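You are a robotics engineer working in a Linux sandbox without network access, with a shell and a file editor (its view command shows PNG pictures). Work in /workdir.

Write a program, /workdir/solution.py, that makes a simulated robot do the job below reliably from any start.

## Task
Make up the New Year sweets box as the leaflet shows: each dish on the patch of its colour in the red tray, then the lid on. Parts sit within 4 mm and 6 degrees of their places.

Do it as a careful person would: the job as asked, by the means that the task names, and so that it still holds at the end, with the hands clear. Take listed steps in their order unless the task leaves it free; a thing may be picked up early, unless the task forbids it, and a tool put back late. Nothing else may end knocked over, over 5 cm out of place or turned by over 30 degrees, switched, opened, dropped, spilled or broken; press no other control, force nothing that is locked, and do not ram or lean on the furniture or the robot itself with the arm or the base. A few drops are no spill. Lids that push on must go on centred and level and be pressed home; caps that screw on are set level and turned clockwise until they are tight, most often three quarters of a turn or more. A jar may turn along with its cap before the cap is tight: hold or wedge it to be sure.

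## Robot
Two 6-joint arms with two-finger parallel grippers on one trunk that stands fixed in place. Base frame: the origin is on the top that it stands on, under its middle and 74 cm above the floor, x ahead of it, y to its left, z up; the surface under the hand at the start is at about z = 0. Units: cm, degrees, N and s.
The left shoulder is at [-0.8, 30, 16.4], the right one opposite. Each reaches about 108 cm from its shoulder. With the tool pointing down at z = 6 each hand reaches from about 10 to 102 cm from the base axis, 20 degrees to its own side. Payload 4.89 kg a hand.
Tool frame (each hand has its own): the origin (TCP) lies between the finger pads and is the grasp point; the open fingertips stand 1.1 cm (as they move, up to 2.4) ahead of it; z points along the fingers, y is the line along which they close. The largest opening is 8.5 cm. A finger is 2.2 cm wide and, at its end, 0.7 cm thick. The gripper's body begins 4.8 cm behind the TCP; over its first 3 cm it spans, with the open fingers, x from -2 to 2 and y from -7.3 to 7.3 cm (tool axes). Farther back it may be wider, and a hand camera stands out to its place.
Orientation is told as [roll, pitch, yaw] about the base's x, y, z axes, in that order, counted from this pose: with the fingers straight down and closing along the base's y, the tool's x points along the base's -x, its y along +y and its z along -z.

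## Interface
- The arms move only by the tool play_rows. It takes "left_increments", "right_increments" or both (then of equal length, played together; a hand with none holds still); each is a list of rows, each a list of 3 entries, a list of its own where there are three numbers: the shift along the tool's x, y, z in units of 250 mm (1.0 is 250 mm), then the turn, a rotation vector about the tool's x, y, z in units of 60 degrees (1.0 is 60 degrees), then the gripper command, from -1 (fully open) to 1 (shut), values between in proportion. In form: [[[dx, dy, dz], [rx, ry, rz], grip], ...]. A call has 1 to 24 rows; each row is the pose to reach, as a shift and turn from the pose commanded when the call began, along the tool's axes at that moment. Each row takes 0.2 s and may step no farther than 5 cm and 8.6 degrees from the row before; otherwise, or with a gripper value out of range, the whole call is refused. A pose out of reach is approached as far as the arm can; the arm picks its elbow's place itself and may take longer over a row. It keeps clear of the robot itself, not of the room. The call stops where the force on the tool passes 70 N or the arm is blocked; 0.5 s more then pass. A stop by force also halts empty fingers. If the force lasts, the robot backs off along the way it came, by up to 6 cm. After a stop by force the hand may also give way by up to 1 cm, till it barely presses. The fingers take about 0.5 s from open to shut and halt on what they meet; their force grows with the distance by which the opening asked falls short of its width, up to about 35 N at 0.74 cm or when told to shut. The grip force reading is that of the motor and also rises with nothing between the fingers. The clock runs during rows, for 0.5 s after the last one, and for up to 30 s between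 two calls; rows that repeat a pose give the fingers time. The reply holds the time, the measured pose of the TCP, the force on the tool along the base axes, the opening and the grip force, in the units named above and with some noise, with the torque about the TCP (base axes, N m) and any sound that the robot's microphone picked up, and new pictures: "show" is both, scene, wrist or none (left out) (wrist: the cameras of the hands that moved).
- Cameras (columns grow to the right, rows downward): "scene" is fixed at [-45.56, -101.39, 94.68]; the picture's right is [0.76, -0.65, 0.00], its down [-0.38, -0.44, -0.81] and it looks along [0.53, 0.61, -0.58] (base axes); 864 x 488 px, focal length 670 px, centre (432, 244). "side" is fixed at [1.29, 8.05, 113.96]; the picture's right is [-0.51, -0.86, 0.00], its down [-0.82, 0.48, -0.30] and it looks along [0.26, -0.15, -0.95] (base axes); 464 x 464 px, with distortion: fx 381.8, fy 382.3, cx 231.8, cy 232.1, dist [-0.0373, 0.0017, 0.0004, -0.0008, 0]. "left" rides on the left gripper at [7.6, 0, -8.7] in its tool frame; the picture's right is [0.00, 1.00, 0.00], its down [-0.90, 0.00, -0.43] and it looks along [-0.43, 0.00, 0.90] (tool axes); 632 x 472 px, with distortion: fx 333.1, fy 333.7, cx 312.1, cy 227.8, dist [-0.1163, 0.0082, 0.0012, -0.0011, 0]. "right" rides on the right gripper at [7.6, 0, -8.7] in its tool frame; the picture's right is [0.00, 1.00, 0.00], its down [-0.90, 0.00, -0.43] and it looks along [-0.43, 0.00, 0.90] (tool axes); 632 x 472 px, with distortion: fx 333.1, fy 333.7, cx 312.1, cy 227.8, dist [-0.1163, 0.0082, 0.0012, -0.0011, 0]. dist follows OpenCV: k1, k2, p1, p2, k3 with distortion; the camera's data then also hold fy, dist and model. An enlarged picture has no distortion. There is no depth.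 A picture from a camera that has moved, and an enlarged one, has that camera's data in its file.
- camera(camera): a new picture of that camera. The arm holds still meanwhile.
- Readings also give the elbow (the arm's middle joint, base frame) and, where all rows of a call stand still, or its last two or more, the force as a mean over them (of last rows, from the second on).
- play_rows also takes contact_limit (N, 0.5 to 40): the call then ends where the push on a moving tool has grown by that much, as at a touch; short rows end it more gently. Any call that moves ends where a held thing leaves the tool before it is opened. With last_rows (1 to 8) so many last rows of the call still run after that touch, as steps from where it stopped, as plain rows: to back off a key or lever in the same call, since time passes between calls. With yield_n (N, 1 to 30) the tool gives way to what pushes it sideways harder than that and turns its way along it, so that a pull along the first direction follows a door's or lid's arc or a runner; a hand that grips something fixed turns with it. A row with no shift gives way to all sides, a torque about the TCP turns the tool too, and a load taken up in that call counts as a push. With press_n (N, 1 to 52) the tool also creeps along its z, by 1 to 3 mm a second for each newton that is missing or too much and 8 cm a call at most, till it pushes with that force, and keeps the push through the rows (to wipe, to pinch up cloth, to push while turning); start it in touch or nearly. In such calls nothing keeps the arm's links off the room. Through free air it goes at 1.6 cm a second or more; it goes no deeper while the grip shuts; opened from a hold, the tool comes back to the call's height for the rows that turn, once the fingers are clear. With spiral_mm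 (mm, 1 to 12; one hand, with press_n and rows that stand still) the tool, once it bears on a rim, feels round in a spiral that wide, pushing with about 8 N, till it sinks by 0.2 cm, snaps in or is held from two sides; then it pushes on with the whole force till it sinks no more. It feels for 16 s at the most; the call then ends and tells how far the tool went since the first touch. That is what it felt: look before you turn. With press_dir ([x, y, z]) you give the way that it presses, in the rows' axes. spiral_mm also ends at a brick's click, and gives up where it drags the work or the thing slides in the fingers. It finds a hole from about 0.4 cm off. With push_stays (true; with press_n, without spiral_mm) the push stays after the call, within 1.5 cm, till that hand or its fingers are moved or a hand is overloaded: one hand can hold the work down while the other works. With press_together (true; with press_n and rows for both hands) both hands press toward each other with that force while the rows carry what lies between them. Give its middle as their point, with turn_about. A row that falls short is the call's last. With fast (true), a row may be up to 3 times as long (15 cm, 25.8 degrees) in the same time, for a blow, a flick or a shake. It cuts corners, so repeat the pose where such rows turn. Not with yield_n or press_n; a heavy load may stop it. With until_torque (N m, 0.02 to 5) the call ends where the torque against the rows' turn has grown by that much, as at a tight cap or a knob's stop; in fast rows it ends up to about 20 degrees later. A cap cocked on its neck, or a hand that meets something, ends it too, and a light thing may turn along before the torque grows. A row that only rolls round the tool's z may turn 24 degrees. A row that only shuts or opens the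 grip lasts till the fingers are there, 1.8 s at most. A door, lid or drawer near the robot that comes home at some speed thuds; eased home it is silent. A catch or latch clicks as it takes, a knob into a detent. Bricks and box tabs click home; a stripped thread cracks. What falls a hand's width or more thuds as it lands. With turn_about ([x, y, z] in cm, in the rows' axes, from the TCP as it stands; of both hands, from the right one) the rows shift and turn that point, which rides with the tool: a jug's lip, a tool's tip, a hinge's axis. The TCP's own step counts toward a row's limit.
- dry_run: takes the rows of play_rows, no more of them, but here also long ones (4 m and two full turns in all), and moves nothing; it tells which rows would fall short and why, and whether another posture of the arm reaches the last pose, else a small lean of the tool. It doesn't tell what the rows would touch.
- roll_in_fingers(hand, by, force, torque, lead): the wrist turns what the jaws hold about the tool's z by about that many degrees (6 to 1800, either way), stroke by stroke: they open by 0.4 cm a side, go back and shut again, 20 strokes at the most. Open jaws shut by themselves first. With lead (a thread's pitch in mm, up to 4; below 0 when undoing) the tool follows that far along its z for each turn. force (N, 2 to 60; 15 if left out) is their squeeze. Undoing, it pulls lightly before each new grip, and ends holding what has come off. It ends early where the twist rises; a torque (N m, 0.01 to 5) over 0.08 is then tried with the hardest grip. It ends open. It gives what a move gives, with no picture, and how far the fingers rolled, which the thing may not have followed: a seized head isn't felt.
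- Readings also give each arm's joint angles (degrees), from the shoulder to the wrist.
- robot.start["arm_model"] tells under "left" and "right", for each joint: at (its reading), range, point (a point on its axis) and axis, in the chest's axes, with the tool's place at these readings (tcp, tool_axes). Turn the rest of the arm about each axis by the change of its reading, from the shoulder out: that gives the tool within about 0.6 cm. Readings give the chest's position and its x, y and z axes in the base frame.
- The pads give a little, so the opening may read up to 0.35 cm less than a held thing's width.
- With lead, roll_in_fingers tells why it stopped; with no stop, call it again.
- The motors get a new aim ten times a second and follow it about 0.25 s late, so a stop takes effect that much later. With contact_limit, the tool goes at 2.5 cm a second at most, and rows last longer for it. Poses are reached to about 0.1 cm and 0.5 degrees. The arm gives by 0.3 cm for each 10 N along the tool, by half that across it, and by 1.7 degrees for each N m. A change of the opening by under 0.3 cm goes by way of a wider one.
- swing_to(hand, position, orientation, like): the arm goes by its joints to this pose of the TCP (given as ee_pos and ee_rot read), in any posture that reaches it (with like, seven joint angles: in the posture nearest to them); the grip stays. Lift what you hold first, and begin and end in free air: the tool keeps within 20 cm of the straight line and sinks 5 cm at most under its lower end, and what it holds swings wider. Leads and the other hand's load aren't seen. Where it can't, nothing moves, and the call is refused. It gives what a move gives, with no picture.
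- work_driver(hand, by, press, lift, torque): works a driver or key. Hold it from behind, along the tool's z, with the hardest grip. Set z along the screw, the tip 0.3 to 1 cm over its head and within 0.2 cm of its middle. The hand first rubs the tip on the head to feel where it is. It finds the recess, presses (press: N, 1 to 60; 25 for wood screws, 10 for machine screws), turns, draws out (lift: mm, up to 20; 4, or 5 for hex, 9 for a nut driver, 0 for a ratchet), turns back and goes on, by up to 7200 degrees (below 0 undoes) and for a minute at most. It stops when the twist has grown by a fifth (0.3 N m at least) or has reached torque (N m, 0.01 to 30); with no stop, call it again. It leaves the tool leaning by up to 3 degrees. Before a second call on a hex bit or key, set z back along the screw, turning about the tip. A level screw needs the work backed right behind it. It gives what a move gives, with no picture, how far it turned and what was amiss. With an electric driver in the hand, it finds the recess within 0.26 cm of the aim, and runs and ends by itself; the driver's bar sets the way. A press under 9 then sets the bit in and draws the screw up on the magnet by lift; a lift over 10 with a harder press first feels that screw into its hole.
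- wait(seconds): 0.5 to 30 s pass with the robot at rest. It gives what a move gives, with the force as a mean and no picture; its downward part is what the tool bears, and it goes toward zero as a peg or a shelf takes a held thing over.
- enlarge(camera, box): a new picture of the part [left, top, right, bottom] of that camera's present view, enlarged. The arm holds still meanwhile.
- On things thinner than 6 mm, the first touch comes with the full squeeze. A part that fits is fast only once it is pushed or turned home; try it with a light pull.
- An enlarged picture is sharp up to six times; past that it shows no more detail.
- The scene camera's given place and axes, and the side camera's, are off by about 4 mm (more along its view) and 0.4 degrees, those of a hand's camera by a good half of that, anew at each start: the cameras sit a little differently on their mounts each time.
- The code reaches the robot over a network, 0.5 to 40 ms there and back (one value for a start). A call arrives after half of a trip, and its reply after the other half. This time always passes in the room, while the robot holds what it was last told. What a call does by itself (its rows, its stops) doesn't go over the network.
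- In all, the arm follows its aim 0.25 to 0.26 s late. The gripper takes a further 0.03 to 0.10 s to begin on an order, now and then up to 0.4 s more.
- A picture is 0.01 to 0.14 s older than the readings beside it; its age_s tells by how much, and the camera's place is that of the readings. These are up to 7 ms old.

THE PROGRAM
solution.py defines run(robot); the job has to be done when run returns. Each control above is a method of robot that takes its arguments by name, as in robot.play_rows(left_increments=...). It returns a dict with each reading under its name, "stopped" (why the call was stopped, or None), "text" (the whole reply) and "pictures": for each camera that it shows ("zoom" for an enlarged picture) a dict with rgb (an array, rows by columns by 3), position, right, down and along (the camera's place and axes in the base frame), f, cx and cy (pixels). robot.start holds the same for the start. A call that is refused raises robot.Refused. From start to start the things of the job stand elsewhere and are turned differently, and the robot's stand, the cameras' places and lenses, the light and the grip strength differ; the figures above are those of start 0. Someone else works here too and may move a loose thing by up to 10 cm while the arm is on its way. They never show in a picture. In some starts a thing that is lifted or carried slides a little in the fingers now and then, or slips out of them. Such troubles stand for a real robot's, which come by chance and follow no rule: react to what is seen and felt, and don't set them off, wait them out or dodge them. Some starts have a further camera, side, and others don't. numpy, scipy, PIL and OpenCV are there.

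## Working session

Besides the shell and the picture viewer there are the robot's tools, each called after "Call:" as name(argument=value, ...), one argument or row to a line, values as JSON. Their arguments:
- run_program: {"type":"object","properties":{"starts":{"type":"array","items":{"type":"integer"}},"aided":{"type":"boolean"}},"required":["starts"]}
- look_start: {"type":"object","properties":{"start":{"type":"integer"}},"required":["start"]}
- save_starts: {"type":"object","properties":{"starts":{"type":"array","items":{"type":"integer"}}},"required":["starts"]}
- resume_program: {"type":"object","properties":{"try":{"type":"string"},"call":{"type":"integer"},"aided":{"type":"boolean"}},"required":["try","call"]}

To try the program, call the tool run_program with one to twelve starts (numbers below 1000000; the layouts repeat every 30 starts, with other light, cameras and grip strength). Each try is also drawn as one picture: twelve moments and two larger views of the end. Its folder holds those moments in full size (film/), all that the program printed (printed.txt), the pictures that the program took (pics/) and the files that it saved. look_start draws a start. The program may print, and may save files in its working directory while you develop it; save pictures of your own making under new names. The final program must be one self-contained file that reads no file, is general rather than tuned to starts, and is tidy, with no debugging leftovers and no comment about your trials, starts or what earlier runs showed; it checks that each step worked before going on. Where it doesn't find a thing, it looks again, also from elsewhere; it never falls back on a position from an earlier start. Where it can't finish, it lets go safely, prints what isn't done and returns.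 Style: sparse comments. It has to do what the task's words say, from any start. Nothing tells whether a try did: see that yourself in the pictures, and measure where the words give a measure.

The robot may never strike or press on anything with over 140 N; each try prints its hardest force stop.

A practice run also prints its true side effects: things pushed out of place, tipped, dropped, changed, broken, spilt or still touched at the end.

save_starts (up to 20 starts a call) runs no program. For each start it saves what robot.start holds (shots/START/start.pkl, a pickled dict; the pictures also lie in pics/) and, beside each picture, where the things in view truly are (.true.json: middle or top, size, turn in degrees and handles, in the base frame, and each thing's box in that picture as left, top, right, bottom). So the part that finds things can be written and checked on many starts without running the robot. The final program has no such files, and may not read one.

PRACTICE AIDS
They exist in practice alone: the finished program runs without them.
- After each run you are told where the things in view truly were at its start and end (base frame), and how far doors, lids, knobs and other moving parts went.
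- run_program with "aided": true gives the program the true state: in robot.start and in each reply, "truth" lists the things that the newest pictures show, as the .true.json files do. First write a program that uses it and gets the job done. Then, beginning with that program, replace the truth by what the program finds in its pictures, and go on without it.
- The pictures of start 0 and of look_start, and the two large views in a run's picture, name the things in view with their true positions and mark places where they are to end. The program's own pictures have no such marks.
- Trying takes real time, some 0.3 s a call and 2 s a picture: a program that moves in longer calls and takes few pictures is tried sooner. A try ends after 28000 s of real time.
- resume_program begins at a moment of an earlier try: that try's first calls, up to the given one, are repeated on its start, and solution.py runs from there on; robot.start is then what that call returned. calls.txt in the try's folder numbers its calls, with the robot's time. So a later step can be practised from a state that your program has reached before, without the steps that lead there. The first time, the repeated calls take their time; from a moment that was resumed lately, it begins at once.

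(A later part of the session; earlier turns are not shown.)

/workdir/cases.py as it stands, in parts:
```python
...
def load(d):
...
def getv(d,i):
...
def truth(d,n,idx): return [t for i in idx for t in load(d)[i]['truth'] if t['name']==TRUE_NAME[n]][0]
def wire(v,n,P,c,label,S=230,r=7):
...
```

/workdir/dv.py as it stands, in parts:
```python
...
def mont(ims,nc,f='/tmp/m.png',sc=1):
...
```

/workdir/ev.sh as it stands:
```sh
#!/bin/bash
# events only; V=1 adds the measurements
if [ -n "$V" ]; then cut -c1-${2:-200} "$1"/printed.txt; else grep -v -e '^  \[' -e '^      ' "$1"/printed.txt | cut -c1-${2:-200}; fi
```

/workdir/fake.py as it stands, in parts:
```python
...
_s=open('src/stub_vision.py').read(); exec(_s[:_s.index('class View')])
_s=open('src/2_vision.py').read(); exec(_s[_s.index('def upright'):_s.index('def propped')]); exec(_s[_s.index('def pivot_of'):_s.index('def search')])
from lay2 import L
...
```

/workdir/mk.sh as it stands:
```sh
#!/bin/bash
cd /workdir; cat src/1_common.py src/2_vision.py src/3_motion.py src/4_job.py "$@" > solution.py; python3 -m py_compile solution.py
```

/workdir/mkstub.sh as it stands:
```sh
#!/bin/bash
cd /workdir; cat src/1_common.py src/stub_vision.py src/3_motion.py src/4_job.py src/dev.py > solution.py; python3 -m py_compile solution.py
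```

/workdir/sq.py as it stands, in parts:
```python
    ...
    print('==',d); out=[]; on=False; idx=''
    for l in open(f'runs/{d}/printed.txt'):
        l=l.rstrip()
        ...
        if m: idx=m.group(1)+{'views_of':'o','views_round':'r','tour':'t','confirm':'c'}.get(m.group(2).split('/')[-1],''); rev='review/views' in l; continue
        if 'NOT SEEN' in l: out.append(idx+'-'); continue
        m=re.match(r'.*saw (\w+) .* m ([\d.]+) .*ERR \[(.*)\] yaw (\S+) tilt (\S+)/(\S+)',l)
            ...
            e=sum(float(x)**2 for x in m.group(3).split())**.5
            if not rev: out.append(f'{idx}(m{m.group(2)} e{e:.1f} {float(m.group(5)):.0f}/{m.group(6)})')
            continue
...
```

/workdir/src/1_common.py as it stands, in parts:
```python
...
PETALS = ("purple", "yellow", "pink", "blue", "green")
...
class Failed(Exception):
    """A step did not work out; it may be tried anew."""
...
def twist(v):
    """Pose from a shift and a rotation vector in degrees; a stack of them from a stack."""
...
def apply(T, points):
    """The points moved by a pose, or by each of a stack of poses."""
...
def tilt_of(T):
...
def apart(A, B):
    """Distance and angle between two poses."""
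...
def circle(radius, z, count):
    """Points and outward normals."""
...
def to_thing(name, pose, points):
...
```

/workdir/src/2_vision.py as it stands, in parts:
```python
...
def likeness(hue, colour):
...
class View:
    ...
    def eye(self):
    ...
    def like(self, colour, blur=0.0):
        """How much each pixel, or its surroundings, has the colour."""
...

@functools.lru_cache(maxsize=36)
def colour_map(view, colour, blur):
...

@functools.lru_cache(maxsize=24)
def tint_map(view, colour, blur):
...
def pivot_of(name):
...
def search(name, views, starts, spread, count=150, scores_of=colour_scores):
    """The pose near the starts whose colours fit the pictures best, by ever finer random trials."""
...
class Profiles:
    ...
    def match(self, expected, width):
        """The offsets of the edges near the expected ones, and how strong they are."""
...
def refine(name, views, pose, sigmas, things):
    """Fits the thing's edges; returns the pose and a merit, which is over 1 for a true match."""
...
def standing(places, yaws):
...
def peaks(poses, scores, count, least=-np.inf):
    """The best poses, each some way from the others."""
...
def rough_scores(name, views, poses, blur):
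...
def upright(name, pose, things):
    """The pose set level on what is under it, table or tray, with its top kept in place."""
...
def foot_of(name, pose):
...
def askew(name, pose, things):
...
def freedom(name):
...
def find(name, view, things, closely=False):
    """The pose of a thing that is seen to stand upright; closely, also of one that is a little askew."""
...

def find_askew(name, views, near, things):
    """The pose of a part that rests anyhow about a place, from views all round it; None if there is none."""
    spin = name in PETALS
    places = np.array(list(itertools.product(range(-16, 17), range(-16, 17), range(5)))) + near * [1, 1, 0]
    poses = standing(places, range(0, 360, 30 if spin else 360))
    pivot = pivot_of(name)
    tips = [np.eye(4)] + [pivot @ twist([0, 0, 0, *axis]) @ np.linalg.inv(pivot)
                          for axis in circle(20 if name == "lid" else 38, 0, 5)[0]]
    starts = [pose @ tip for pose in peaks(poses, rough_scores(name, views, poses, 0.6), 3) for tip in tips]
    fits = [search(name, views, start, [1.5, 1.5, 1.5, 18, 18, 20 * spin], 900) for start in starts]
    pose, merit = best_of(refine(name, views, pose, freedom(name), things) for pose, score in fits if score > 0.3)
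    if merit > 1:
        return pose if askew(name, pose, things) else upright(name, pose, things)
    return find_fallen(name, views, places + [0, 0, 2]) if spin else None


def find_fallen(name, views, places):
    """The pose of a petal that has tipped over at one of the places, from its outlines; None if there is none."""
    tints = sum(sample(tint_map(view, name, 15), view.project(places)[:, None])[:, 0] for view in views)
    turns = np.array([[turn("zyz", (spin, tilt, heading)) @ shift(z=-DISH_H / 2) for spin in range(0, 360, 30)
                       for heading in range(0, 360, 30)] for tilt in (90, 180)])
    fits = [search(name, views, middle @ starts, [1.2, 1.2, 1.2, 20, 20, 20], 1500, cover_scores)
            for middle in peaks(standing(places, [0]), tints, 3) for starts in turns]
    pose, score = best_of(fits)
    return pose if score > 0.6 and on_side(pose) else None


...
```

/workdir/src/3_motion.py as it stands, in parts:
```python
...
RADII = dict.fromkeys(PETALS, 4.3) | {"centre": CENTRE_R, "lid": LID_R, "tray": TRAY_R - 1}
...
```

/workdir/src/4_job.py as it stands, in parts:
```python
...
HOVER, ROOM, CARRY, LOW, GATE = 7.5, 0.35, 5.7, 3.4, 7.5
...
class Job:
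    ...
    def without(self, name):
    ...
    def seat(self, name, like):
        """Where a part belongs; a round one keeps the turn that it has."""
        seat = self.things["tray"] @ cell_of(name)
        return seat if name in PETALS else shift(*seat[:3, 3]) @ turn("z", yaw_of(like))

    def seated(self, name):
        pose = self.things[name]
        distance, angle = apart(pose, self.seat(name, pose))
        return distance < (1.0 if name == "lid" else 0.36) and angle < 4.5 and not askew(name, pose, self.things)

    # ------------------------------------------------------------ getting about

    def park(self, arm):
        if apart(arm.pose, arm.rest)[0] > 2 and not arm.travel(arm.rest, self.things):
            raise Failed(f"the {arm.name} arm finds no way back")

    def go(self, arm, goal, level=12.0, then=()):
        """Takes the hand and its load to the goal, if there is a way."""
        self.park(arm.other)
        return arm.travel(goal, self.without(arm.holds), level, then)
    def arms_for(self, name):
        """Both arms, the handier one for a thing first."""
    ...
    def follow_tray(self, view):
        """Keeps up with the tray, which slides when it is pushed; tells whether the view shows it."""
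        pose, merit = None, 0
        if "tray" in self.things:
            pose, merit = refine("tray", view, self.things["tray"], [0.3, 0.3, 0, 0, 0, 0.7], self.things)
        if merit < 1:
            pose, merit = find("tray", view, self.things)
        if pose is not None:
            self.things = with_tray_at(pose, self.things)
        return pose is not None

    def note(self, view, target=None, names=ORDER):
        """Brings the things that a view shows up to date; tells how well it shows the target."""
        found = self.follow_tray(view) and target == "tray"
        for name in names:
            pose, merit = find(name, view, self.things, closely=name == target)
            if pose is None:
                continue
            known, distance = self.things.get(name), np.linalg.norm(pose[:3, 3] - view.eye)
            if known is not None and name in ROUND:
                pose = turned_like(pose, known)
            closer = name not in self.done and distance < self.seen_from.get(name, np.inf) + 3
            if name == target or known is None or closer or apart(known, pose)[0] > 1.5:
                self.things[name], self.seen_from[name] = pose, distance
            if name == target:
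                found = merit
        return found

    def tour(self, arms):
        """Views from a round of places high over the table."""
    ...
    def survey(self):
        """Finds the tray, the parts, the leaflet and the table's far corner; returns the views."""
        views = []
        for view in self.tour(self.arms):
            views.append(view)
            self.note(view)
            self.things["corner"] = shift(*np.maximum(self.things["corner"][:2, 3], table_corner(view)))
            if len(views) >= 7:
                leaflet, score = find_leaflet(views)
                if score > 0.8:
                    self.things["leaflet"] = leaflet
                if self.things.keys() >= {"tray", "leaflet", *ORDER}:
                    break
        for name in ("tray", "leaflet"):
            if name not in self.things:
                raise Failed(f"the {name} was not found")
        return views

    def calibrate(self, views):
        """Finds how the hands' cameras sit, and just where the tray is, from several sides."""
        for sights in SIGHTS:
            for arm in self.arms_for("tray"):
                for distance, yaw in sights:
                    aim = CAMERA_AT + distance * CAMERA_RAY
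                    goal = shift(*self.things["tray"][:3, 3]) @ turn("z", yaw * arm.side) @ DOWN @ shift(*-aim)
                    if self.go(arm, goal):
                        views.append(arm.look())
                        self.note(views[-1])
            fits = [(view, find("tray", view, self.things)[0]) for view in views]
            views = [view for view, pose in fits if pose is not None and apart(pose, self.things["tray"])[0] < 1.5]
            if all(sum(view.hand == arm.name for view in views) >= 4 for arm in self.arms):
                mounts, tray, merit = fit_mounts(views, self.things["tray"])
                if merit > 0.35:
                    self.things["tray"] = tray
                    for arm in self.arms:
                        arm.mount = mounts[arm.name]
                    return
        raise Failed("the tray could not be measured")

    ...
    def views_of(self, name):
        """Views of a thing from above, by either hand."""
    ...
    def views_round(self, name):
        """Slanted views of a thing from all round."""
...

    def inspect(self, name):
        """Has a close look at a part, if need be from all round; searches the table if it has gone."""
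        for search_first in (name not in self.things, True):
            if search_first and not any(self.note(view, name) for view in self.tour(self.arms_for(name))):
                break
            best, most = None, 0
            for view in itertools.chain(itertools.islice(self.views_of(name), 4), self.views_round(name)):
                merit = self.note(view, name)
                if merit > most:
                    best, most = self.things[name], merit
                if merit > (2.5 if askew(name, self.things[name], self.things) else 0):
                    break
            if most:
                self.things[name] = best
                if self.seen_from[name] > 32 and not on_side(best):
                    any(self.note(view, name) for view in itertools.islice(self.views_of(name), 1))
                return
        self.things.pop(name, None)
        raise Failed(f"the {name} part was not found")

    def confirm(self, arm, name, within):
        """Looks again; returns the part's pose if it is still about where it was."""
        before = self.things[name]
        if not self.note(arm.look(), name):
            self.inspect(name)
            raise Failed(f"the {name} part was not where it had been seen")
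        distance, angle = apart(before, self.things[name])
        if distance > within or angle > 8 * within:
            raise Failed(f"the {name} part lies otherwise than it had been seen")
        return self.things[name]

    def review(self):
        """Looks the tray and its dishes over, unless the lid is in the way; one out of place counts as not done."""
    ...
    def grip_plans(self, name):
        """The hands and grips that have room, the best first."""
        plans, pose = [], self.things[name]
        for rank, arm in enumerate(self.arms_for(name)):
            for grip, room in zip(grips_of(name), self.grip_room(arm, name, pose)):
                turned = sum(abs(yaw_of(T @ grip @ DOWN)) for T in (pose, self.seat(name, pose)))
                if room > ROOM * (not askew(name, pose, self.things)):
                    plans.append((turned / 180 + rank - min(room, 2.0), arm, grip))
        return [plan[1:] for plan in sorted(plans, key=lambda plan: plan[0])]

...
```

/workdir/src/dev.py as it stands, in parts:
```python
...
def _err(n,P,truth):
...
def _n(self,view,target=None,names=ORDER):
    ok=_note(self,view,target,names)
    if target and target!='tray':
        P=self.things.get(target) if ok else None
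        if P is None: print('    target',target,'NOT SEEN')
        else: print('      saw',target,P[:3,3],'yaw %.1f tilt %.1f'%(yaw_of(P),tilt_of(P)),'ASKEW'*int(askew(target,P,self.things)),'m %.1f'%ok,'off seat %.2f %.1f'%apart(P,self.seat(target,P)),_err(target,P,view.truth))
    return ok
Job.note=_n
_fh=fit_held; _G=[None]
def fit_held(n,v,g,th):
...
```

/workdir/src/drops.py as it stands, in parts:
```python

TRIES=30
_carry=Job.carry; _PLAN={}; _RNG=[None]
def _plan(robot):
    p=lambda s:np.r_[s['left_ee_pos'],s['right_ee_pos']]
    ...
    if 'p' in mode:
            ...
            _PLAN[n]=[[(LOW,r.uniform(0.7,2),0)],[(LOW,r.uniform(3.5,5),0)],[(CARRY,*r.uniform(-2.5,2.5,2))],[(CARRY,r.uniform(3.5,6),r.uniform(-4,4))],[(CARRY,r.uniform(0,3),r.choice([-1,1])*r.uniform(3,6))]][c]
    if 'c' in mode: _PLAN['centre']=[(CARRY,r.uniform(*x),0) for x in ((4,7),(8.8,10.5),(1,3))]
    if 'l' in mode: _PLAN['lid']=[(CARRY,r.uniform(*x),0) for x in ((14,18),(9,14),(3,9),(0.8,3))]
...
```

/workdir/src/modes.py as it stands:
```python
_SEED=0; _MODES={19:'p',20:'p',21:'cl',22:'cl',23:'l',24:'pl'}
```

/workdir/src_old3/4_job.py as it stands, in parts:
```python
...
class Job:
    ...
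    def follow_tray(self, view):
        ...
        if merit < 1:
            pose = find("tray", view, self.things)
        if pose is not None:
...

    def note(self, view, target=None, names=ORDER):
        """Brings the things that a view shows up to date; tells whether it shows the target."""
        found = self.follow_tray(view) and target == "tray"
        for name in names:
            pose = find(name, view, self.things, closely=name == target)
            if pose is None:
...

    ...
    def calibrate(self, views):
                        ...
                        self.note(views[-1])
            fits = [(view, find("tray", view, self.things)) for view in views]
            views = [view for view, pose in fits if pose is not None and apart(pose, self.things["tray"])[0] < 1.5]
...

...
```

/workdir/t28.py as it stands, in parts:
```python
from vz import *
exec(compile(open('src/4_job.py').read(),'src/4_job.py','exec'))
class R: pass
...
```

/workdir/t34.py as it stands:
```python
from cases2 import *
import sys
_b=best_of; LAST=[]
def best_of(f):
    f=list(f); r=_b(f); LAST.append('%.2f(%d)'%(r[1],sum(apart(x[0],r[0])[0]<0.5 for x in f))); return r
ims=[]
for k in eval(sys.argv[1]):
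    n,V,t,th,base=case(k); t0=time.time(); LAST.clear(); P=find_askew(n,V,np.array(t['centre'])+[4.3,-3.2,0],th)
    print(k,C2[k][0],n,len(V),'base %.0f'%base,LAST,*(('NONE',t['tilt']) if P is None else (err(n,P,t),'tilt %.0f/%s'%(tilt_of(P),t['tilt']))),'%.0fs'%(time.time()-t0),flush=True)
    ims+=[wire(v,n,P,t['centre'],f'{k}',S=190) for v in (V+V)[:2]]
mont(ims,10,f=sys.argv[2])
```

View /tmp/m.png

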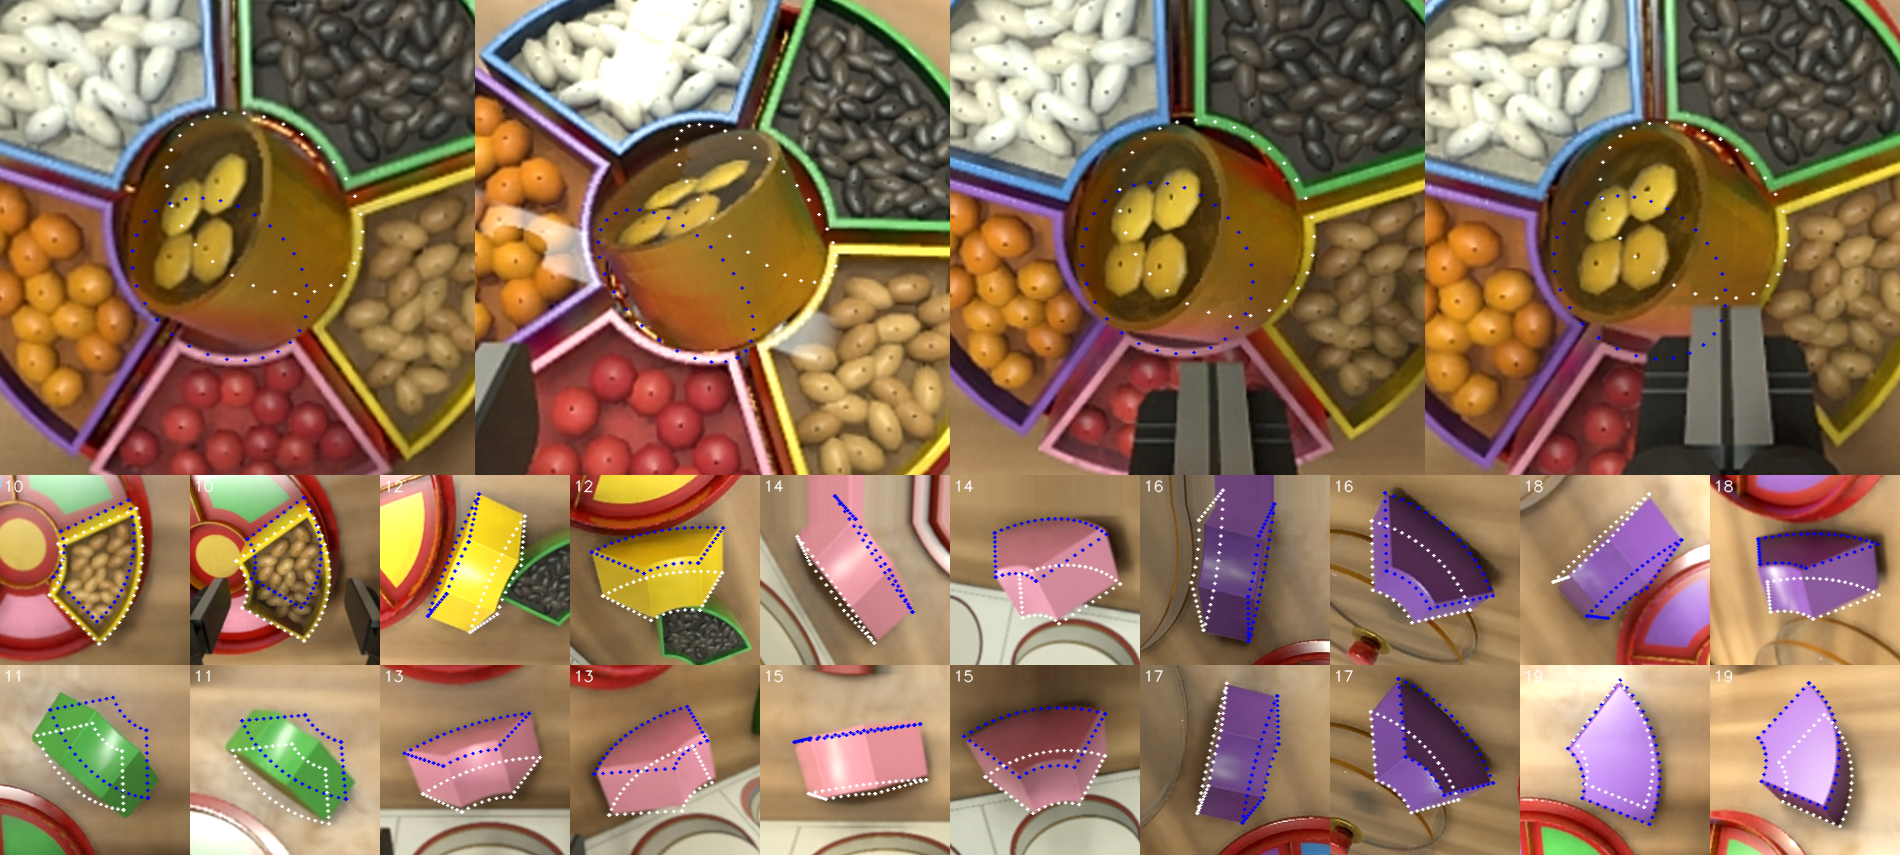

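```bash
cd /workdir && export OMP_NUM_THREADS=1 OPENBLAS_NUM_THREADS=1 && python3 - <<'E'
def rep(a,b,cnt=1):
    global s
    assert s.count(a)==cnt,(a,s.count(a)); s=s.replace(a,b)
def between(a,b,new):
    global s
    i=s.index(a); j=s.index(b,i); s=s[:i]+new+s[j:]
p='src/2_vision.py'; s=open(p).read()
between('@functools.lru_cache(maxsize=36)','@functools.lru_cache(maxsize=24)','''@functools.lru_cache(maxsize=48)
def colour_map(view, colour, blur):
    if blur:
        return np.sqrt(cv2.GaussianBlur(view.like(colour) ** 2, (0, 0), blur))
    return np.max([likeness(view.hue, key) for key in (PETALS if colour == "any" else [colour])], axis=0) * view.clear


''')
between('def find_askew(','def find_fallen(','''def find_askew(name, views, near, things):
    """The pose of a part that rests anyhow about a place, from views all round it; None if there is none."""
    spin, pivot = name in PETALS, pivot_of(name)

    def fit(start):
        eyes = apply(np.linalg.inv(start @ pivot), [view.eye for view in views])
        above = [view for view, (x, y, z) in zip(views, eyes) if z > 0.5 * np.hypot(x, y)]
        if len(above) < 3:
            return start, 0.0
        pose, score = search(name, above, start, [1.5, 1.5, 1.5, 18, 18, 20 * spin], 900)
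        return refine(name, above, pose, freedom(name), things) if score > 0.3 else (pose, 0.0)

    places = np.array(list(itertools.product(range(-16, 17), range(-16, 17), range(5)))) + near * [1, 1, 0]
    poses = standing(places, range(0, 360, 30 if spin else 360))
    axes = np.vstack([np.zeros(3), circle(20 if name == "lid" else 40, 0, 6)[0]])
    tips = pivot @ twist(np.c_[0 * axes, axes]) @ np.linalg.inv(pivot)
    tops = peaks(poses, rough_scores(name, views, poses, 0.6), 3)
    pose, merit = best_of(fit(top @ tip) for top in tops for tip in tips)
    if merit > 1:
        return pose if askew(name, pose, things) else upright(name, pose, things)
    return find_fallen(name, views, places + [0, 0, 2]) if spin else None


''')
open(p,'w').write(s)

p='src/4_job.py'; s=open(p).read()
rep('''    # ------------------------------------------------------------ getting about
''','''    def plain(self, name):
        """Whether a part stands level in its own place or clear of all else, so that one view tells its pose."""
        pose = self.things[name]
        foot = foot_of(name, pose) + [0, 0, 0.5]
        clear = all(to_thing(key, at, foot).min() > -0.3 for key, at in self.without(name).items() if key in RADII)
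        return (clear or apart(pose, self.seat(name, pose))[0] < 1.0) and not askew(name, pose, self.things)

    # ------------------------------------------------------------ getting about
''')
rep('''refine("tray", view, self.things["tray"]''','''refine("tray", [view], self.things["tray"]''')
rep('''            pose, merit = find("tray", view, self.things)''','''            pose = find("tray", view, self.things)''')
rep('''tells how well it shows the target."""''','''tells whether it shows the target."""''')
rep('''            pose, merit = find(name, view, self.things, closely=name == target)''','''            pose = find(name, view, self.things, closely=name == target)''')
rep('''            if name == target:
                found = merit
''','''            found = found or name == target
''')
rep('''find("tray", view, self.things)[0])''','''find("tray", view, self.things))''')
between('    def inspect(self, name):','        before = self.things[name]\n        if not self.note','''    def study(self, name):
        """Has a close look at a part, from all round unless it stands plainly; tells whether it was seen."""
        views = []
        for view in itertools.islice(self.views_of(name), 4):
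            views.append(view)
            if self.note(view, name):
                if self.seen_from[name] > 32:
                    any(self.note(view, name) for view in itertools.islice(self.views_of(name), 1))
                if self.plain(name):
                    return True
                break
        views += self.views_round(name)
        pose = find_askew(name, views, self.things[name][:3, 3], self.without(name)) if views else None
        if pose is not None:
            self.things[name] = pose
        return pose is not None

    def inspect(self, name):
        """Finds how a part lies, searching the table if it has gone."""
        if name in self.things and self.study(name):
            return
        if not (any(self.note(view, name) for view in self.tour(self.arms_for(name))) and self.study(name)):
            self.things.pop(name, None)
            raise Failed(f"the {name} part was not found")

    def confirm(self, arm, name, within):
        """Looks again at a part that stands plainly; returns its pose if it is still about where it was."""
        if not self.plain(name):
            return self.things[name]
''')
rep('''room > ROOM * (not askew(name, pose, self.things))''','''room > ROOM * self.plain(name)''')
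rep('''        if name not in self.things:
            self.inspect(name)
        if on_side''','''        if name not in self.things or not self.plain(name):
            self.inspect(name)
        if on_side''')
open(p,'w').write(s)

p='src/dev.py'; s=open(p).read()
rep("""'m %.1f'%ok,""","""'m 0',""")
rep('''_fh=fit_held''','''_fa=find_askew; _bo=best_of; _BO=[]
def best_of(f):
    r=_bo(f); _BO.append(r[1]); del _BO[:-2]; return r
def find_askew(n,V,near,th):
    t0=_tm.process_time(); P=_fa(n,V,near,th); tr=[t for v in V for t in v.truth or []]
    print('    STUDY',n,len(V),'views to',len(_LOG)-1,np.array(_BO),*(['NONE',_err(n,np.eye(4),tr)] if P is None else [P[:3,3],'tilt %.0f'%tilt_of(P),_err(n,P,tr)]),'%.0fs'%(_tm.process_time()-t0))
    return P
_fh=fit_held''')
open(p,'w').write(s)
E
grep -n "self.inspect" src/4_job.py; cat fake.py | head -80
```

```text
239:            self.inspect(name)
258:                self.inspect(name)
341:            self.inspect(name)
356:            self.inspect(name)
396:            self.inspect(name)
484:            self.inspect(name)
517:        self.inspect(name)
523:            self.inspect(name)
"""kinematic stand-in: checks the planning logic on the saved layouts"""
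import sys,pickle,time
for f in ('1_common.py','3_motion.py','4_job.py'): exec(compile(open('src/'+f).read(),f,'exec'))
_s=open('src/stub_vision.py').read(); exec(_s[:_s.index('class View')])
_s=open('src/2_vision.py').read(); exec(_s[_s.index('def upright'):_s.index('def propped')]); exec(_s[_s.index('def pivot_of'):_s.index('def search')])
from lay2 import L
np.set_printoptions(precision=1,suppress=True,linewidth=200)
class View:
    def __init__(s,hand,pic,tool,gap,mount): s.hand=hand; s.tool=tool; s.eye=apply(tool,CAMERA_AT)
def find(name,v,things,closely=False):
    T=W.T[name]; p=apply(np.linalg.inv(v.tool),T[:3,3]+[0,0,3.8])-CAMERA_AT
    z=p@[-.43,0,.9]; u,w=p[1]/z*333,p@[-.9,0,-.43]/z*333
    return (T.copy(),3) if z>0 and abs(u)<290 and -210<w<(170 if abs(u)<110 else 60) else (None,0)
def fit_held(name,v,guess,things): return guess
def refine(name,v,pose,sig,things): return pose,2
def with_tray_at(pose,things): return things|{'tray':pose}
def fit_mounts(views,tray): return {k:np.zeros(6) for k in ('left','right')},tray,1
def find_leaflet(views): return W.T['leaflet'],2
def table_corner(v): return np.array([70,W.T['tray'][1,3]+59])
class World:
    class Refused(Exception): pass
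    def __init__(s,k):
        s.start=pickle.load(open(f'shots/{k}/start.pkl','rb')); s.T={}; s.held={}; s.rd=dict(s.start); s.calls=0; s.t=0; s.exp=[0,0]; s.minroom=9
        for n in TRUE_NAME:
            T,_=true_pose(n,list(L[k].values())); s.T[n]=T if T is not None else shift(32,2 if k!=20 else -3) if k!=17 else shift(32,12)
    def camera(s,camera): return {'pictures':{camera:None}}
    def dry_run(s,**k): return {'text':''}
    def play_rows(s,**k):
        h='left' if 'left_increments' in k else 'right'; rows=k[h+'_increments']; s.calls+=1; s.t+=0.5+0.2*len(rows)
        P0=shift(*s.rd[h+'_ee_pos'])@turn('xyz',s.rd[h+'_ee_rot'])@DOWN; last=P0; stop=None
        assert len(rows)<=24
        for r in rows:
            P=P0@twist(np.r_[np.array(r[0])*25,np.array(r[1])*60]); d,a=apart(last,P)
            assert d<=5 and a<=8.6,(d,a)
            if h in s.held:
                n,H=s.held[h]; s.T[n]=P@H
                if np.linalg.norm((s.T[n]-s.T['tray'])[:2,3])>1 or n in PETALS:
                    for m in ORDER+('tray',):
                        if m!=n and to_thing(m,s.T[m],apply(at_height(s.T[n],0),outline(n,1.0,1.0,0.6)[0])).min()<0: s.exp[m=='tray']+=np.linalg.norm((P-last)[:2,3])
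                if 'contact_limit' in k or 'press_n' in k:
                    fl=0.6*(np.linalg.norm((s.T[n]-s.T['tray'])[:2,3])<9)
                    if s.T[n][2,3]<fl: P=shift(z=fl-s.T[n][2,3])@P; s.T[n]=P@H; stop='touch'
            elif s.rd[h+'_finger_gap']<0.1 and ('contact_limit' in k or 'press_n' in k):
                tip=apply(P,lowest_tip(P)); n=min(ORDER,key=lambda n:np.linalg.norm(s.T[n][:2,3]-tip[:2]))
                if tip[2]<3.8: P=shift(z=3.8-tip[2])@P; stop='touch'
                if 'press_n' in k: s.T[n]=shift(*(P-last)[:2,3]*0.75)@s.T[n]
            last=P
        gap=4.25*(1-rows[-1][2])
        if gap<0.1:
            for n in ORDER:
                if h not in s.held and s.rd[h+'_finger_gap']>1 and np.linalg.norm(apply(s.T[n],grips_of(n)[0][:3,3])-P[:3,3])<0.5: s.held[h]=n,np.linalg.inv(P)@s.T[n]
            if h in s.held: gap=width_of(s.held[h][0])
        elif h in s.held:
            n=s.held.pop(h)[0]; s.T[n]=upright(n,s.T[n],s.T)
        s.rd[h+'_ee_pos']=P[:3,3]; s.rd[h+'_ee_rot']=Rotation.from_matrix((P@DOWN)[:3,:3]).as_euler('xyz',degrees=True); s.rd[h+'_finger_gap']=gap
        return dict(s.rd,stopped=stop)
EV=[]
def wrapm(c,n,f):
    o=getattr(c,n)
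    def g(self,*a,**k):
        t=time.time(); r=o(self,*a,**k); f(self,a,k,r,time.time()-t); return r
    setattr(c,n,g)
wrapm(Job,'slide',lambda s,a,k,r,t:EV.append('S'))
wrapm(Job,'pick',lambda s,a,k,r,t:EV.append(' '+a[0][:2]+':'+r.name[0] if r else ' -'))
wrapm(Job,'go',lambda s,a,k,r,t:EV.append(('' if r else '!')+('g' if r and a[0].holds in PETALS and len(k.get('then',()))>1 else '')+(f'[{t:.0f}s]' if t>1.5 else '')))
wrapm(Job,'inspect',lambda s,a,k,r,t:EV.append('I'))
if __name__=='__main__':
  for k in (map(int,sys.argv[1:]) if sys.argv[1:] else range(30)):
    W=World(k); EV.clear(); t0=time.time(); print(k,end=' ')
    run(W); print('   ',''.join(EV),'| calls',W.calls,'t %.0f'%W.t,'over dishes %.0f tray %.0f'%tuple(W.exp),'cpu %.0f'%(time.time()-t0),flush=True)
```

```bash
cd /workdir && export OMP_NUM_THREADS=1 OPENBLAS_NUM_THREADS=1 && python3 - <<'E'
def rep(a,b,cnt=1):
    global s
    assert s.count(a)==cnt,(a,s.count(a)); s=s.replace(a,b)
p='src/4_job.py'; s=open(p).read()
rep('''        self.inspect(name)
        self.review()
''','''        self.inspect(name)
        if self.plain(name):
            self.review()
''')
open(p,'w').write(s)
p='fake.py'; s=open(p).read()
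rep("_s.index('def propped')","_s.index('def best_of')")
rep("return (T.copy(),3) if","return T.copy() if"); rep("else (None,0)","else None")
open(p,'w').write(s)
p='src/drops.py'; s=open(p).read()
rep("TRIES=30","TRIES=12")
rep("((4,7),(8.8,10.5),(1,3))","((4,7),(1.2,3),(0.4,1.2))")
open(p,'w').write(s)
open('src/modes.py','w').write("_SEED=0; _MODES={25:'p',26:'p',27:'c',28:'c',29:'l',23:'l'}\n")
p='sq.py'; s=open(p).read()
rep("""        if 'NOT SEEN' in l""","""        m=re.match(r'    STUDY \\w+ (\\d+) views to (\\d+) (\\[.*?\\]) (.*)ERR \\[(.*)\\] yaw (\\S+) tilt (\\S+)/(\\S+) (\\S+)',l)
        if m: out.append('STUDY(%sv..%s %s %s %s)'%(m[1],m[2],m[3],'NONE /'+m[8] if 'NONE' in l else 'e%.1f %.0f/%s'%(sum(float(x)**2 for x in m[5].split())**.5,float(m[7]),m[8]),m[9])); continue
        if 'NOT SEEN' in l""")
rep("(m{m.group(2)} e{e","(e{e")
open(p,'w').write(s)
E
python3 fake.py 0 8 25; (python3 t34.py "(8,20,22,30)" /tmp/m1.png > /tmp/o1 2>&1 &  python3 t34.py "(1,16,21)" /tmp/m2.png > /tmp/o2 2>&1; wait); cat /tmp/o1 /tmp/o2 | sort -n; ./mk.sh src/dev.py src/drops.py src/modes.py
```

```text
0 The sweets box is made up.
     pu:rg ye:r pi:rg -S -S bl:rg gr:lg ce:l li:r | calls 164 t 308 over dishes 62 tray 88 cpu 12
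8 The sweets box is made up.
     pu:l ye:rg -S pi:rg -S bl:lg gr:lg ce:r li:r | calls 166 t 310 over dishes 76 tray 71 cpu 14
25 The sweets box is made up.
     pu:r -S ye:l pi:rg -S -S bl:rg gr:lg ce:l li:r | calls 172 t 331 over dishes 69 tray 84 cpu 16
1 023_start13 green 6 base 53 [] [-0.09  0.02  0.  ] tilt 34/34 28s
8 023_start6 purple 4 base 62 [] [ 0.07 -0.01 -0.01] tilt 39/39 16s
16 024_start20 purple 6 base 82 [] [ 0.04 -0.21  0.06] tilt 93/90 34s
20 023_start13 centre 4 base 35 [] NONE 50 6s
21 024_start21 centre 6 base 103 [] [-0.02  0.01 -0.03] tilt 0/0 8s
22 024_start22 centre 7 base 75 [] [ 0.02  0.03 -0.03] tilt 0/0 9s
30 024_start23 lid 5 base 17 [] [-0.02  0.04  0.06] tilt 15/15 18s
```

```bash
cd /workdir && python3 - <<'E'
s=open('src/dev.py').read()
s=s.replace("np.set_printoptions(","_TF=open('trace.txt','w'); _print=print\ndef print(*a):\n    _print(*a,file=_TF,flush=True)\n    if str(a[0]).startswith(('Not done','The sweets','real')): _print(*a)\nnp.set_printoptions(",1)
open('src/dev.py','w').write(s)
for f in ('sq.py','ev.sh'):
    s=open(f).read().replace('printed.txt','trace.txt'); open(f,'w').write(s)
E
./mk.sh src/dev.py src/drops.py src/modes.py
```

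```text
(no output)
```

Call:
run_program(
  starts=[25,26,27,28,29,23],
  aided=true,
)

```text
start 25: the program ran to its end; ended at 505 s after 274 calls; force stops 0; side effects: none; picture: runs/026_start25/film.png
truly, at the start (base frame, cm): pink petal dish middle [14.6, -9.1, 1.9], turned 110.0 degrees; yellow petal dish middle [23.0, 47.0, 1.9], turned -8.0 degrees; green petal dish middle [38.0, 22.4, 1.9], turned 172.0 degrees; blue petal dish middle [11.5, -27.9, 1.9], turned 12.0 degrees; purple petal dish middle [22.8, 30.7, 1.9], turned -58.0 degrees; round centre dish middle [54.4, 34.2, 1.9], turned 117.0 degrees; gift tray lid middle [40.1, -25.8, 3.6], turned -90.0 degrees; leaflet middle [62.4, 2.0, 13.3], turned -90.0 degrees; round gift tray middle [32.0, 2.0, 1.1], turned -90.0 degrees
truly, at the end (base frame, cm): pink petal dish middle [14.6, -9.1, 1.9], turned 110.0 degrees; yellow petal dish middle [23.0, 47.0, 1.9], turned -8.0 degrees; green petal dish middle [38.0, 22.4, 1.9], turned 172.0 degrees; blue petal dish middle [11.5, -27.9, 1.9], turned 12.0 degrees; purple petal dish middle [32.7, -3.6, 4.2], turned -114.0 degrees; round centre dish middle [54.4, 34.2, 1.9], turned 117.0 degrees; gift tray lid middle [40.1, -25.8, 3.6], turned -90.0 degrees
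Not done: purple, yellow, pink, blue, green, centre, lid
real 1066 s cpu 290 s looks 76

start 26: the program ran to its end; ended at 2686 s after 1152 calls; force stops 2, the hardest at 70 N; side effects: none; picture: runs/026_start26/film.png
truly, at the start (base frame, cm): pink petal dish middle [31.7, -23.3, 1.9], turned 133.0 degrees; yellow petal dish middle [9.0, 25.0, 1.9], turned -24.0 degrees; green petal dish middle [34.2, 26.5, 1.9], turned 76.0 degrees; blue petal dish middle [22.1, -37.1, 1.9], turned 22.0 degrees; purple petal dish middle [20.0, 19.6, 1.9], turned 19.0 degrees; round centre dish middle [34.0, 15.3, 1.9], turned 172.0 degrees; gift tray lid middle [40.7, -43.0, 3.6], turned 167.0 degrees; leaflet middle [56.6, -4.3, 13.3], turned -88.0 degrees; round gift tray middle [27.0, -3.0, 1.1], turned -90.0 degrees
truly, at the end (base frame, cm): pink petal dish middle [33.0, -2.9, 2.5], turned 0.0 degrees; yellow petal dish middle [29.1, 2.6, 2.5], turned 71.0 degrees; green petal dish middle [44.4, 7.9, 1.9], turned 5.0 degrees; blue petal dish middle [22.5, -6.5, 2.5], turned -144.0 degrees; purple petal dish middle [28.8, -8.5, 2.5], turned -73.0 degrees; round centre dish middle [34.0, 15.3, 1.9], turned 172.0 degrees; gift tray lid middle [40.7, -43.0, 3.6], turned 167.0 degrees
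Not done: green, centre, lid
real 5408 s cpu 1782 s looks 275

start 27: the program ran to its end; ended at 934 s after 494 calls; force stops 0; side effects: none; picture: runs/026_start27/film.png
truly, at the start (base frame, cm): pink petal dish middle [13.6, -10.5, 1.9], turned -139.0 degrees; yellow petal dish middle [29.3, 45.4, 1.9], turned -10.0 degrees; green petal dish middle [40.2, 29.1, 1.9], turned -36.0 degrees; blue petal dish middle [20.4, -36.3, 1.9], turned -12.0 degrees; purple petal dish middle [20.4, 23.3, 1.9], turned 6.0 degrees; round centre dish middle [20.9, 34.0, 1.9], turned -114.0 degrees; gift tray lid middle [38.9, -31.6, 3.6], turned -72.0 degrees; leaflet middle [62.4, 2.0, 13.3], turned -90.0 degrees; round gift tray middle [32.0, 2.0, 1.1], turned -90.0 degrees
truly, at the end (base frame, cm): pink petal dish middle [37.9, 1.9, 2.5], turned 0.0 degrees; yellow petal dish middle [33.9, 7.6, 2.5], turned 72.0 degrees; green petal dish middle [27.3, 5.6, 2.5], turned 143.0 degrees; blue petal dish middle [27.3, -1.5, 2.5], turned -145.0 degrees; purple petal dish middle [33.8, -3.5, 2.5], turned -71.0 degrees; round centre dish middle [32.0, 2.0, 3.9], turned -137.0 degrees; gift tray lid middle [38.9, -31.6, 3.6], turned -72.0 degrees
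Not done: centre, lid
real 1676 s cpu 314 s looks 118

start 28: the program ran to its end; ended at 761 s after 418 calls; force stops 0; side effects: none; picture: runs/026_start28/film.png
truly, at the start (base frame, cm): pink petal dish middle [21.8, -15.2, 1.9], turned -90.0 degrees; yellow petal dish middle [9.8, 15.5, 1.9], turned -10.0 degrees; green petal dish middle [31.8, 20.6, 1.9], turned 42.0 degrees; blue petal dish middle [18.2, -27.4, 1.9], turned 147.0 degrees; purple petal dish middle [27.3, 37.1, 1.9], turned 53.0 degrees; round centre dish middle [49.0, 36.0, 1.9], turned -145.0 degrees; gift tray lid middle [40.5, -36.8, 3.6], turned 94.0 degrees; leaflet middle [56.8, 7.4, 13.3], turned -86.0 degrees; round gift tray middle [32.0, 2.0, 1.1], turned -90.0 degrees
truly, at the end (base frame, cm): pink petal dish middle [37.9, 2.0, 2.5], turned 0.0 degrees; yellow petal dish middle [33.8, 7.6, 2.5], turned 72.0 degrees; green petal dish middle [27.3, 5.5, 2.5], turned 144.0 degrees; blue petal dish middle [27.3, -1.5, 2.5], turned -145.0 degrees; purple petal dish middle [33.8, -3.6, 2.5], turned -72.0 degrees; round centre dish middle [32.0, 2.0, 2.5], turned -149.0 degrees; gift tray lid middle [32.0, 2.0, 4.2], turned 94.0 degrees
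The sweets box is made up.
real 1347 s cpu 233 s looks 94

start 29: the program ran to its end; ended at 623 s after 331 calls; force stops 0; side effects: none; picture: runs/026_start29/film.png
truly, at the start (base frame, cm): pink petal dish middle [6.6, -15.0, 1.9], turned 112.0 degrees; yellow petal dish middle [23.6, 42.8, 1.9], turned 62.0 degrees; green petal dish middle [35.0, 27.5, 1.9], turned -166.0 degrees; blue petal dish middle [18.3, -29.4, 1.9], turned -160.0 degrees; purple petal dish middle [12.2, 17.7, 1.9], turned 95.0 degrees; round centre dish middle [36.7, 40.1, 1.9], turned -126.0 degrees; gift tray lid middle [49.5, -27.9, 3.6], turned 173.0 degrees; leaflet middle [54.6, 8.0, 13.3], turned -93.0 degrees; round gift tray middle [32.0, 2.0, 1.1], turned -90.0 degrees
truly, at the end (base frame, cm): pink petal dish middle [37.9, 2.0, 2.5], turned 0.0 degrees; yellow petal dish middle [33.9, 7.6, 2.5], turned 72.0 degrees; green petal dish middle [27.2, 5.5, 2.5], turned 144.0 degrees; blue petal dish middle [27.3, -1.5, 2.5], turned -144.0 degrees; purple petal dish middle [33.7, -3.6, 2.5], turned -72.0 degrees; round centre dish middle [32.0, 2.0, 2.5], turned -126.0 degrees; gift tray lid middle [32.1, 2.0, 4.2], turned 173.0 degrees
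The sweets box is made up.
real 1136 s cpu 215 s looks 76

start 23: the program ran to its end; ended at 1110 s after 622 calls; force stops 0; side effects: none; picture: runs/026_start23/film.png
truly, at the start (base frame, cm): pink petal dish middle [14.1, -13.4, 1.9], turned 95.0 degrees; yellow petal dish middle [28.5, 27.0, 1.9], turned 77.0 degrees; green petal dish middle [47.1, 27.9, 1.9], turned -86.0 degrees; blue petal dish middle [14.2, -27.5, 1.9], turned -122.0 degrees; purple petal dish middle [14.3, 13.8, 1.9], turned 177.0 degrees; round centre dish middle [57.7, 36.8, 1.9], turned -92.0 degrees; gift tray lid middle [41.8, -24.9, 3.6], turned -91.0 degrees; leaflet middle [62.4, 2.0, 13.3], turned -90.0 degrees; round gift tray middle [32.0, 2.0, 1.1], turned -90.0 degrees
truly, at the end (base frame, cm): pink petal dish middle [37.8, 2.0, 2.5], turned 1.0 degrees; yellow petal dish middle [33.9, 7.6, 2.5], turned 72.0 degrees; green petal dish middle [27.3, 5.5, 2.5], turned 144.0 degrees; blue petal dish middle [27.3, -1.5, 2.5], turned -144.0 degrees; purple petal dish middle [33.8, -3.6, 2.5], turned -72.0 degrees; round centre dish middle [31.9, 2.0, 2.5], turned -92.0 degrees; gift tray lid middle [32.1, 2.1, 4.2], turned -92.0 degrees
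The sweets box is made up.
real 1982 s cpu 406 s looks 143
```

```bash
cd /workdir; python3 sq.py 026_start25 026_start26 026_start27 026_start28 026_start29 026_start23
```

```text
== 026_start25

drop purple z 5.7 off -0.7 -2.5 | <has slipped from the> 18o-..21o- STUDY(10v..27 [0.   0.77] NONE /62 88s) 28t-..43t- <was not found> 44t-..59t- <was not found> 60t-..75t- <was not found>
== 026_start26

drop yellow z 3.4 off 1.4 0.0 | <has slipped from the> 32o(e0.1 27/27) STUDY(7v..38 [0.   0.53] NONE /27 49s) 39t- 40t(e0.2 18/27) 41o(e0.1 27/27) STUDY(7v..47 [0.38 4.43] e0.1 27/27 33s) 48o(e0.1 27/27) STUDY(7v..54 [0.28 4.3 ] e0.1 27/27 31s) PICK PLACE INSERT 
drop blue z 5.7 off 2.0 -5.6 | <has slipped from the> 76o-..79o- STUDY(9v..84 [0.   0.87] e0.1 88/90 60s) 85o-..88o- STUDY(7v..91 [0.   0.87] e0.2 90/90 48s) STAND_UP PUT_DOWN 92o(e0.1 0/0) PICK SLIDE 94c(e0.1 0/0) 95(e0.1 0/0) PICK 96c(e0.1 0/0) 97c(e0.1 0/0) PLACE INSERT 
drop green z 5.7 off -0.1 -1.1 | <has slipped from the> 106o-..109o- STUDY(10v..115 [0.   0.71] e0.4 117/56 74s) 116o(e2.9 24/56) STUDY(6v..121 [0.   0.65] e0.2 136/56 31s) STAND_UP <has slipped from the> 122o(e2.0 23/39) STUDY(7v..128 [0.23 4.89] e0.1 39/39 32s) 129o(e0.7 36/39) STUDY(7v..135 [0.37 4.57] e0.1 39/39 32s) PICK SLIDE 136(e1.8 0/49) 137o(e1.7 0/49) STUDY(7v..143 [0.29 4.44] e0.1 49/49 34s) PICK SLIDE 144-..148o- STUDY(9v..153 [0.  0.9] e0.2 115/68 63s) 154o-..157o- STUDY(10v..163 [0.   0.89] e0.4 112/68 60s) STAND_UP PUT_DOWN 164o-..167o- STUDY(7v..170 [0.   1.12] e1.2 159/180 46s) 171o-..174o- STUDY(8v..178 [0.   1.08] e0.2 168/180 55s) STAND_UP <has slipped from the> 179o-..182o- STUDY(8v..186 [0.   1.08] e0.4 170/180 56s) 187o-..190o- STUDY(8v..194 [0.   1.09] e0.4 169/180 49s) STAND_UP <stopped: stopped in row> 195o-..198o- STUDY(8v..202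 [0.   1.07] e0.2 168/180 53s) STAND_UP <has slipped from the> 203o-..206o- STUDY(8v..210 [0.   1.08] e0.2 170/180 44s) 211o-..214o- STUDY(8v..218 [0.  1.1] e0.3 169/180 56s) STAND_UP <has slipped from the> 219o-..222o- STUDY(8v..226
== 026_start27

drop centre z 5.7 off 6.1 0.0 | <has slipped from the> 59o(e1.0 10/0) STUDY(6v..64 [0.36 2.65] e0.1 0/0 8s) 65o(e2.5 18/0) STUDY(6v..70 [0.36 2.89] e0.1 0/0 8s) PICK PLACE 
drop centre z 5.7 off 1.8 0.0 | <has slipped from the> 72o(e2.4 22/65) STUDY(6v..77 [0.3  0.64] NONE /65 8s) 78t-..83t- 84t(e3.1 29/65) 85o- 86o- 87o- 88o(e1.8 28/65) STUDY(10v..94 [0.27 0.7 ] NONE /65 16s) <was not found> 95t- 96t(e3.0 34/65) 97o- 98o(e1.8 23/65) 99o- STUDY(8v..105 [0.37 0.68] NONE /65 10s) <was not found> 106t-..117t- <was not found>
== 026_start28

drop centre z 5.7 off 6.6 0.0 | <has slipped from the> 55o(e1.1 8/0) STUDY(5v..59 [0.46 2.75] e0.1 1/0 7s) 60o(e2.2 28/0) STUDY(5v..64 [0.38 2.23] e0.1 1/0 6s) PICK PLACE 
drop centre z 5.7 off 2.8 0.0 | <has slipped from the> 66o(e1.4 4/0) STUDY(7v..72 [0.83 1.95] e0.1 1/0 9s) 73o(e1.0 11/0) STUDY(7v..79 [0.74 2.31] e0.1 1/0 8s) PICK PLACE 
drop centre z 5.7 off 1.0 0.0 | <has slipped from the> 81o(e0.6 10/11) STUDY(5v..85 [0.29 2.91] e0.1 11/11 6s) 86o(e0.6 0/11) PICK 88c(e0.1 0/0) 89c(e0.1 0/0) PLACE INSERT
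== 026_start29

== 026_start23

drop lid z 5.7 off 16.8 0.0 | <has slipped from the> 95o(e1.6 22/14) STUDY(6v..100 [2.95 2.  ] e0.1 12/14 14s) 101o(e1.3 16/14) STUDY(6v..106 [2.42 1.64] e0.2 12/14 15s) PICK PLACE 
drop lid z 5.7 off 12.2 0.0 | <has slipped from the> 108o(e2.3 19/15) STUDY(6v..113 [2.56 1.94] e0.2 10/15 14s) 114o(e1.7 26/15) STUDY(6v..119 [2.71 1.94] e0.3 10/15 15s) PICK PLACE 
drop lid z 5.7 off 3.8 0.0 | <has slipped from the> 121o(e2.1 26/18) STUDY(7v..127 [2.69 2.38] e0.1 17/18 20s) 128o(e1.6 20/18) STUDY(7v..134 [2.13 1.99] e0.1 15/18 21s) PICK PLACE 
drop lid z 5.7 off 1.1 0.0 | <has slipped from the> 136o(e0.1 0/0) PICK 137c(e0.1 0/0) 138c(e0.1 0/0) PLACE INSERT
```

```bash
cd /workdir && export OMP_NUM_THREADS=1 OPENBLAS_NUM_THREADS=1 && cat > t36.py <<'E'
from cases import *
ims=[]
for d,n,idx in [('026_start25','purple',range(21,28)),('026_start26','green',range(109,116)),('026_start26','green',range(129,136)),('026_start26','green',range(147,154)),('026_start27','centre',range(72,78)),('026_start27','centre',range(88,95))]:
    t=truth(d,n,idx); print(d,n,t,load(d)[idx[0]]['things']['tray'][:2,3])
    for i in (list(idx)*2)[:7]:
        ims.append(wire(getv(d,i),n,None,t['centre'],f'{d[4:]} {i}',S=260,r=8))
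mont(ims,7)
E
python3 t36.py
```

```text
026_start25 purple {'name': 'purple petal dish', 'centre': [32.7, -3.6, 4.2], 'size': [5.9, 9.9, 3.8], 'yaw': -114.0, 'tilt': 62, 'foot_top_z': [-0.5, 8.8]} [31.94  1.98]
026_start26 green {'name': 'green petal dish', 'centre': [22.0, 2.1, 4.5], 'size': [5.9, 9.9, 3.8], 'yaw': 132.0, 'tilt': 56, 'foot_top_z': [-0.6, 9.6]} [27.01 -2.97]
026_start26 green {'name': 'green petal dish', 'centre': [22.6, 2.1, 4.5], 'size': [5.9, 9.9, 3.8], 'yaw': 146.0, 'tilt': 39, 'foot_top_z': [-0.3, 9.3]} [27.07 -2.92]
026_start26 green {'name': 'green petal dish', 'centre': [22.8, 1.5, 4.1], 'size': [5.9, 9.9, 3.8], 'yaw': 156.0, 'tilt': 68, 'foot_top_z': [0.2, 8.1]} [27.08 -2.92]
026_start27 centre {'name': 'round centre dish', 'centre': [32.0, 2.0, 3.9], 'size': [5.8, 5.8, 3.8], 'yaw': -137.0, 'tilt': 65, 'foot_top_z': [-0.6, 8.4]} [32.02  2.  ]
026_start27 centre {'name': 'round centre dish', 'centre': [32.0, 2.0, 3.9], 'size': [5.8, 5.8, 3.8], 'yaw': -137.0, 'tilt': 65, 'foot_top_z': [-0.6, 8.4]} [32.04  2.  ]
```

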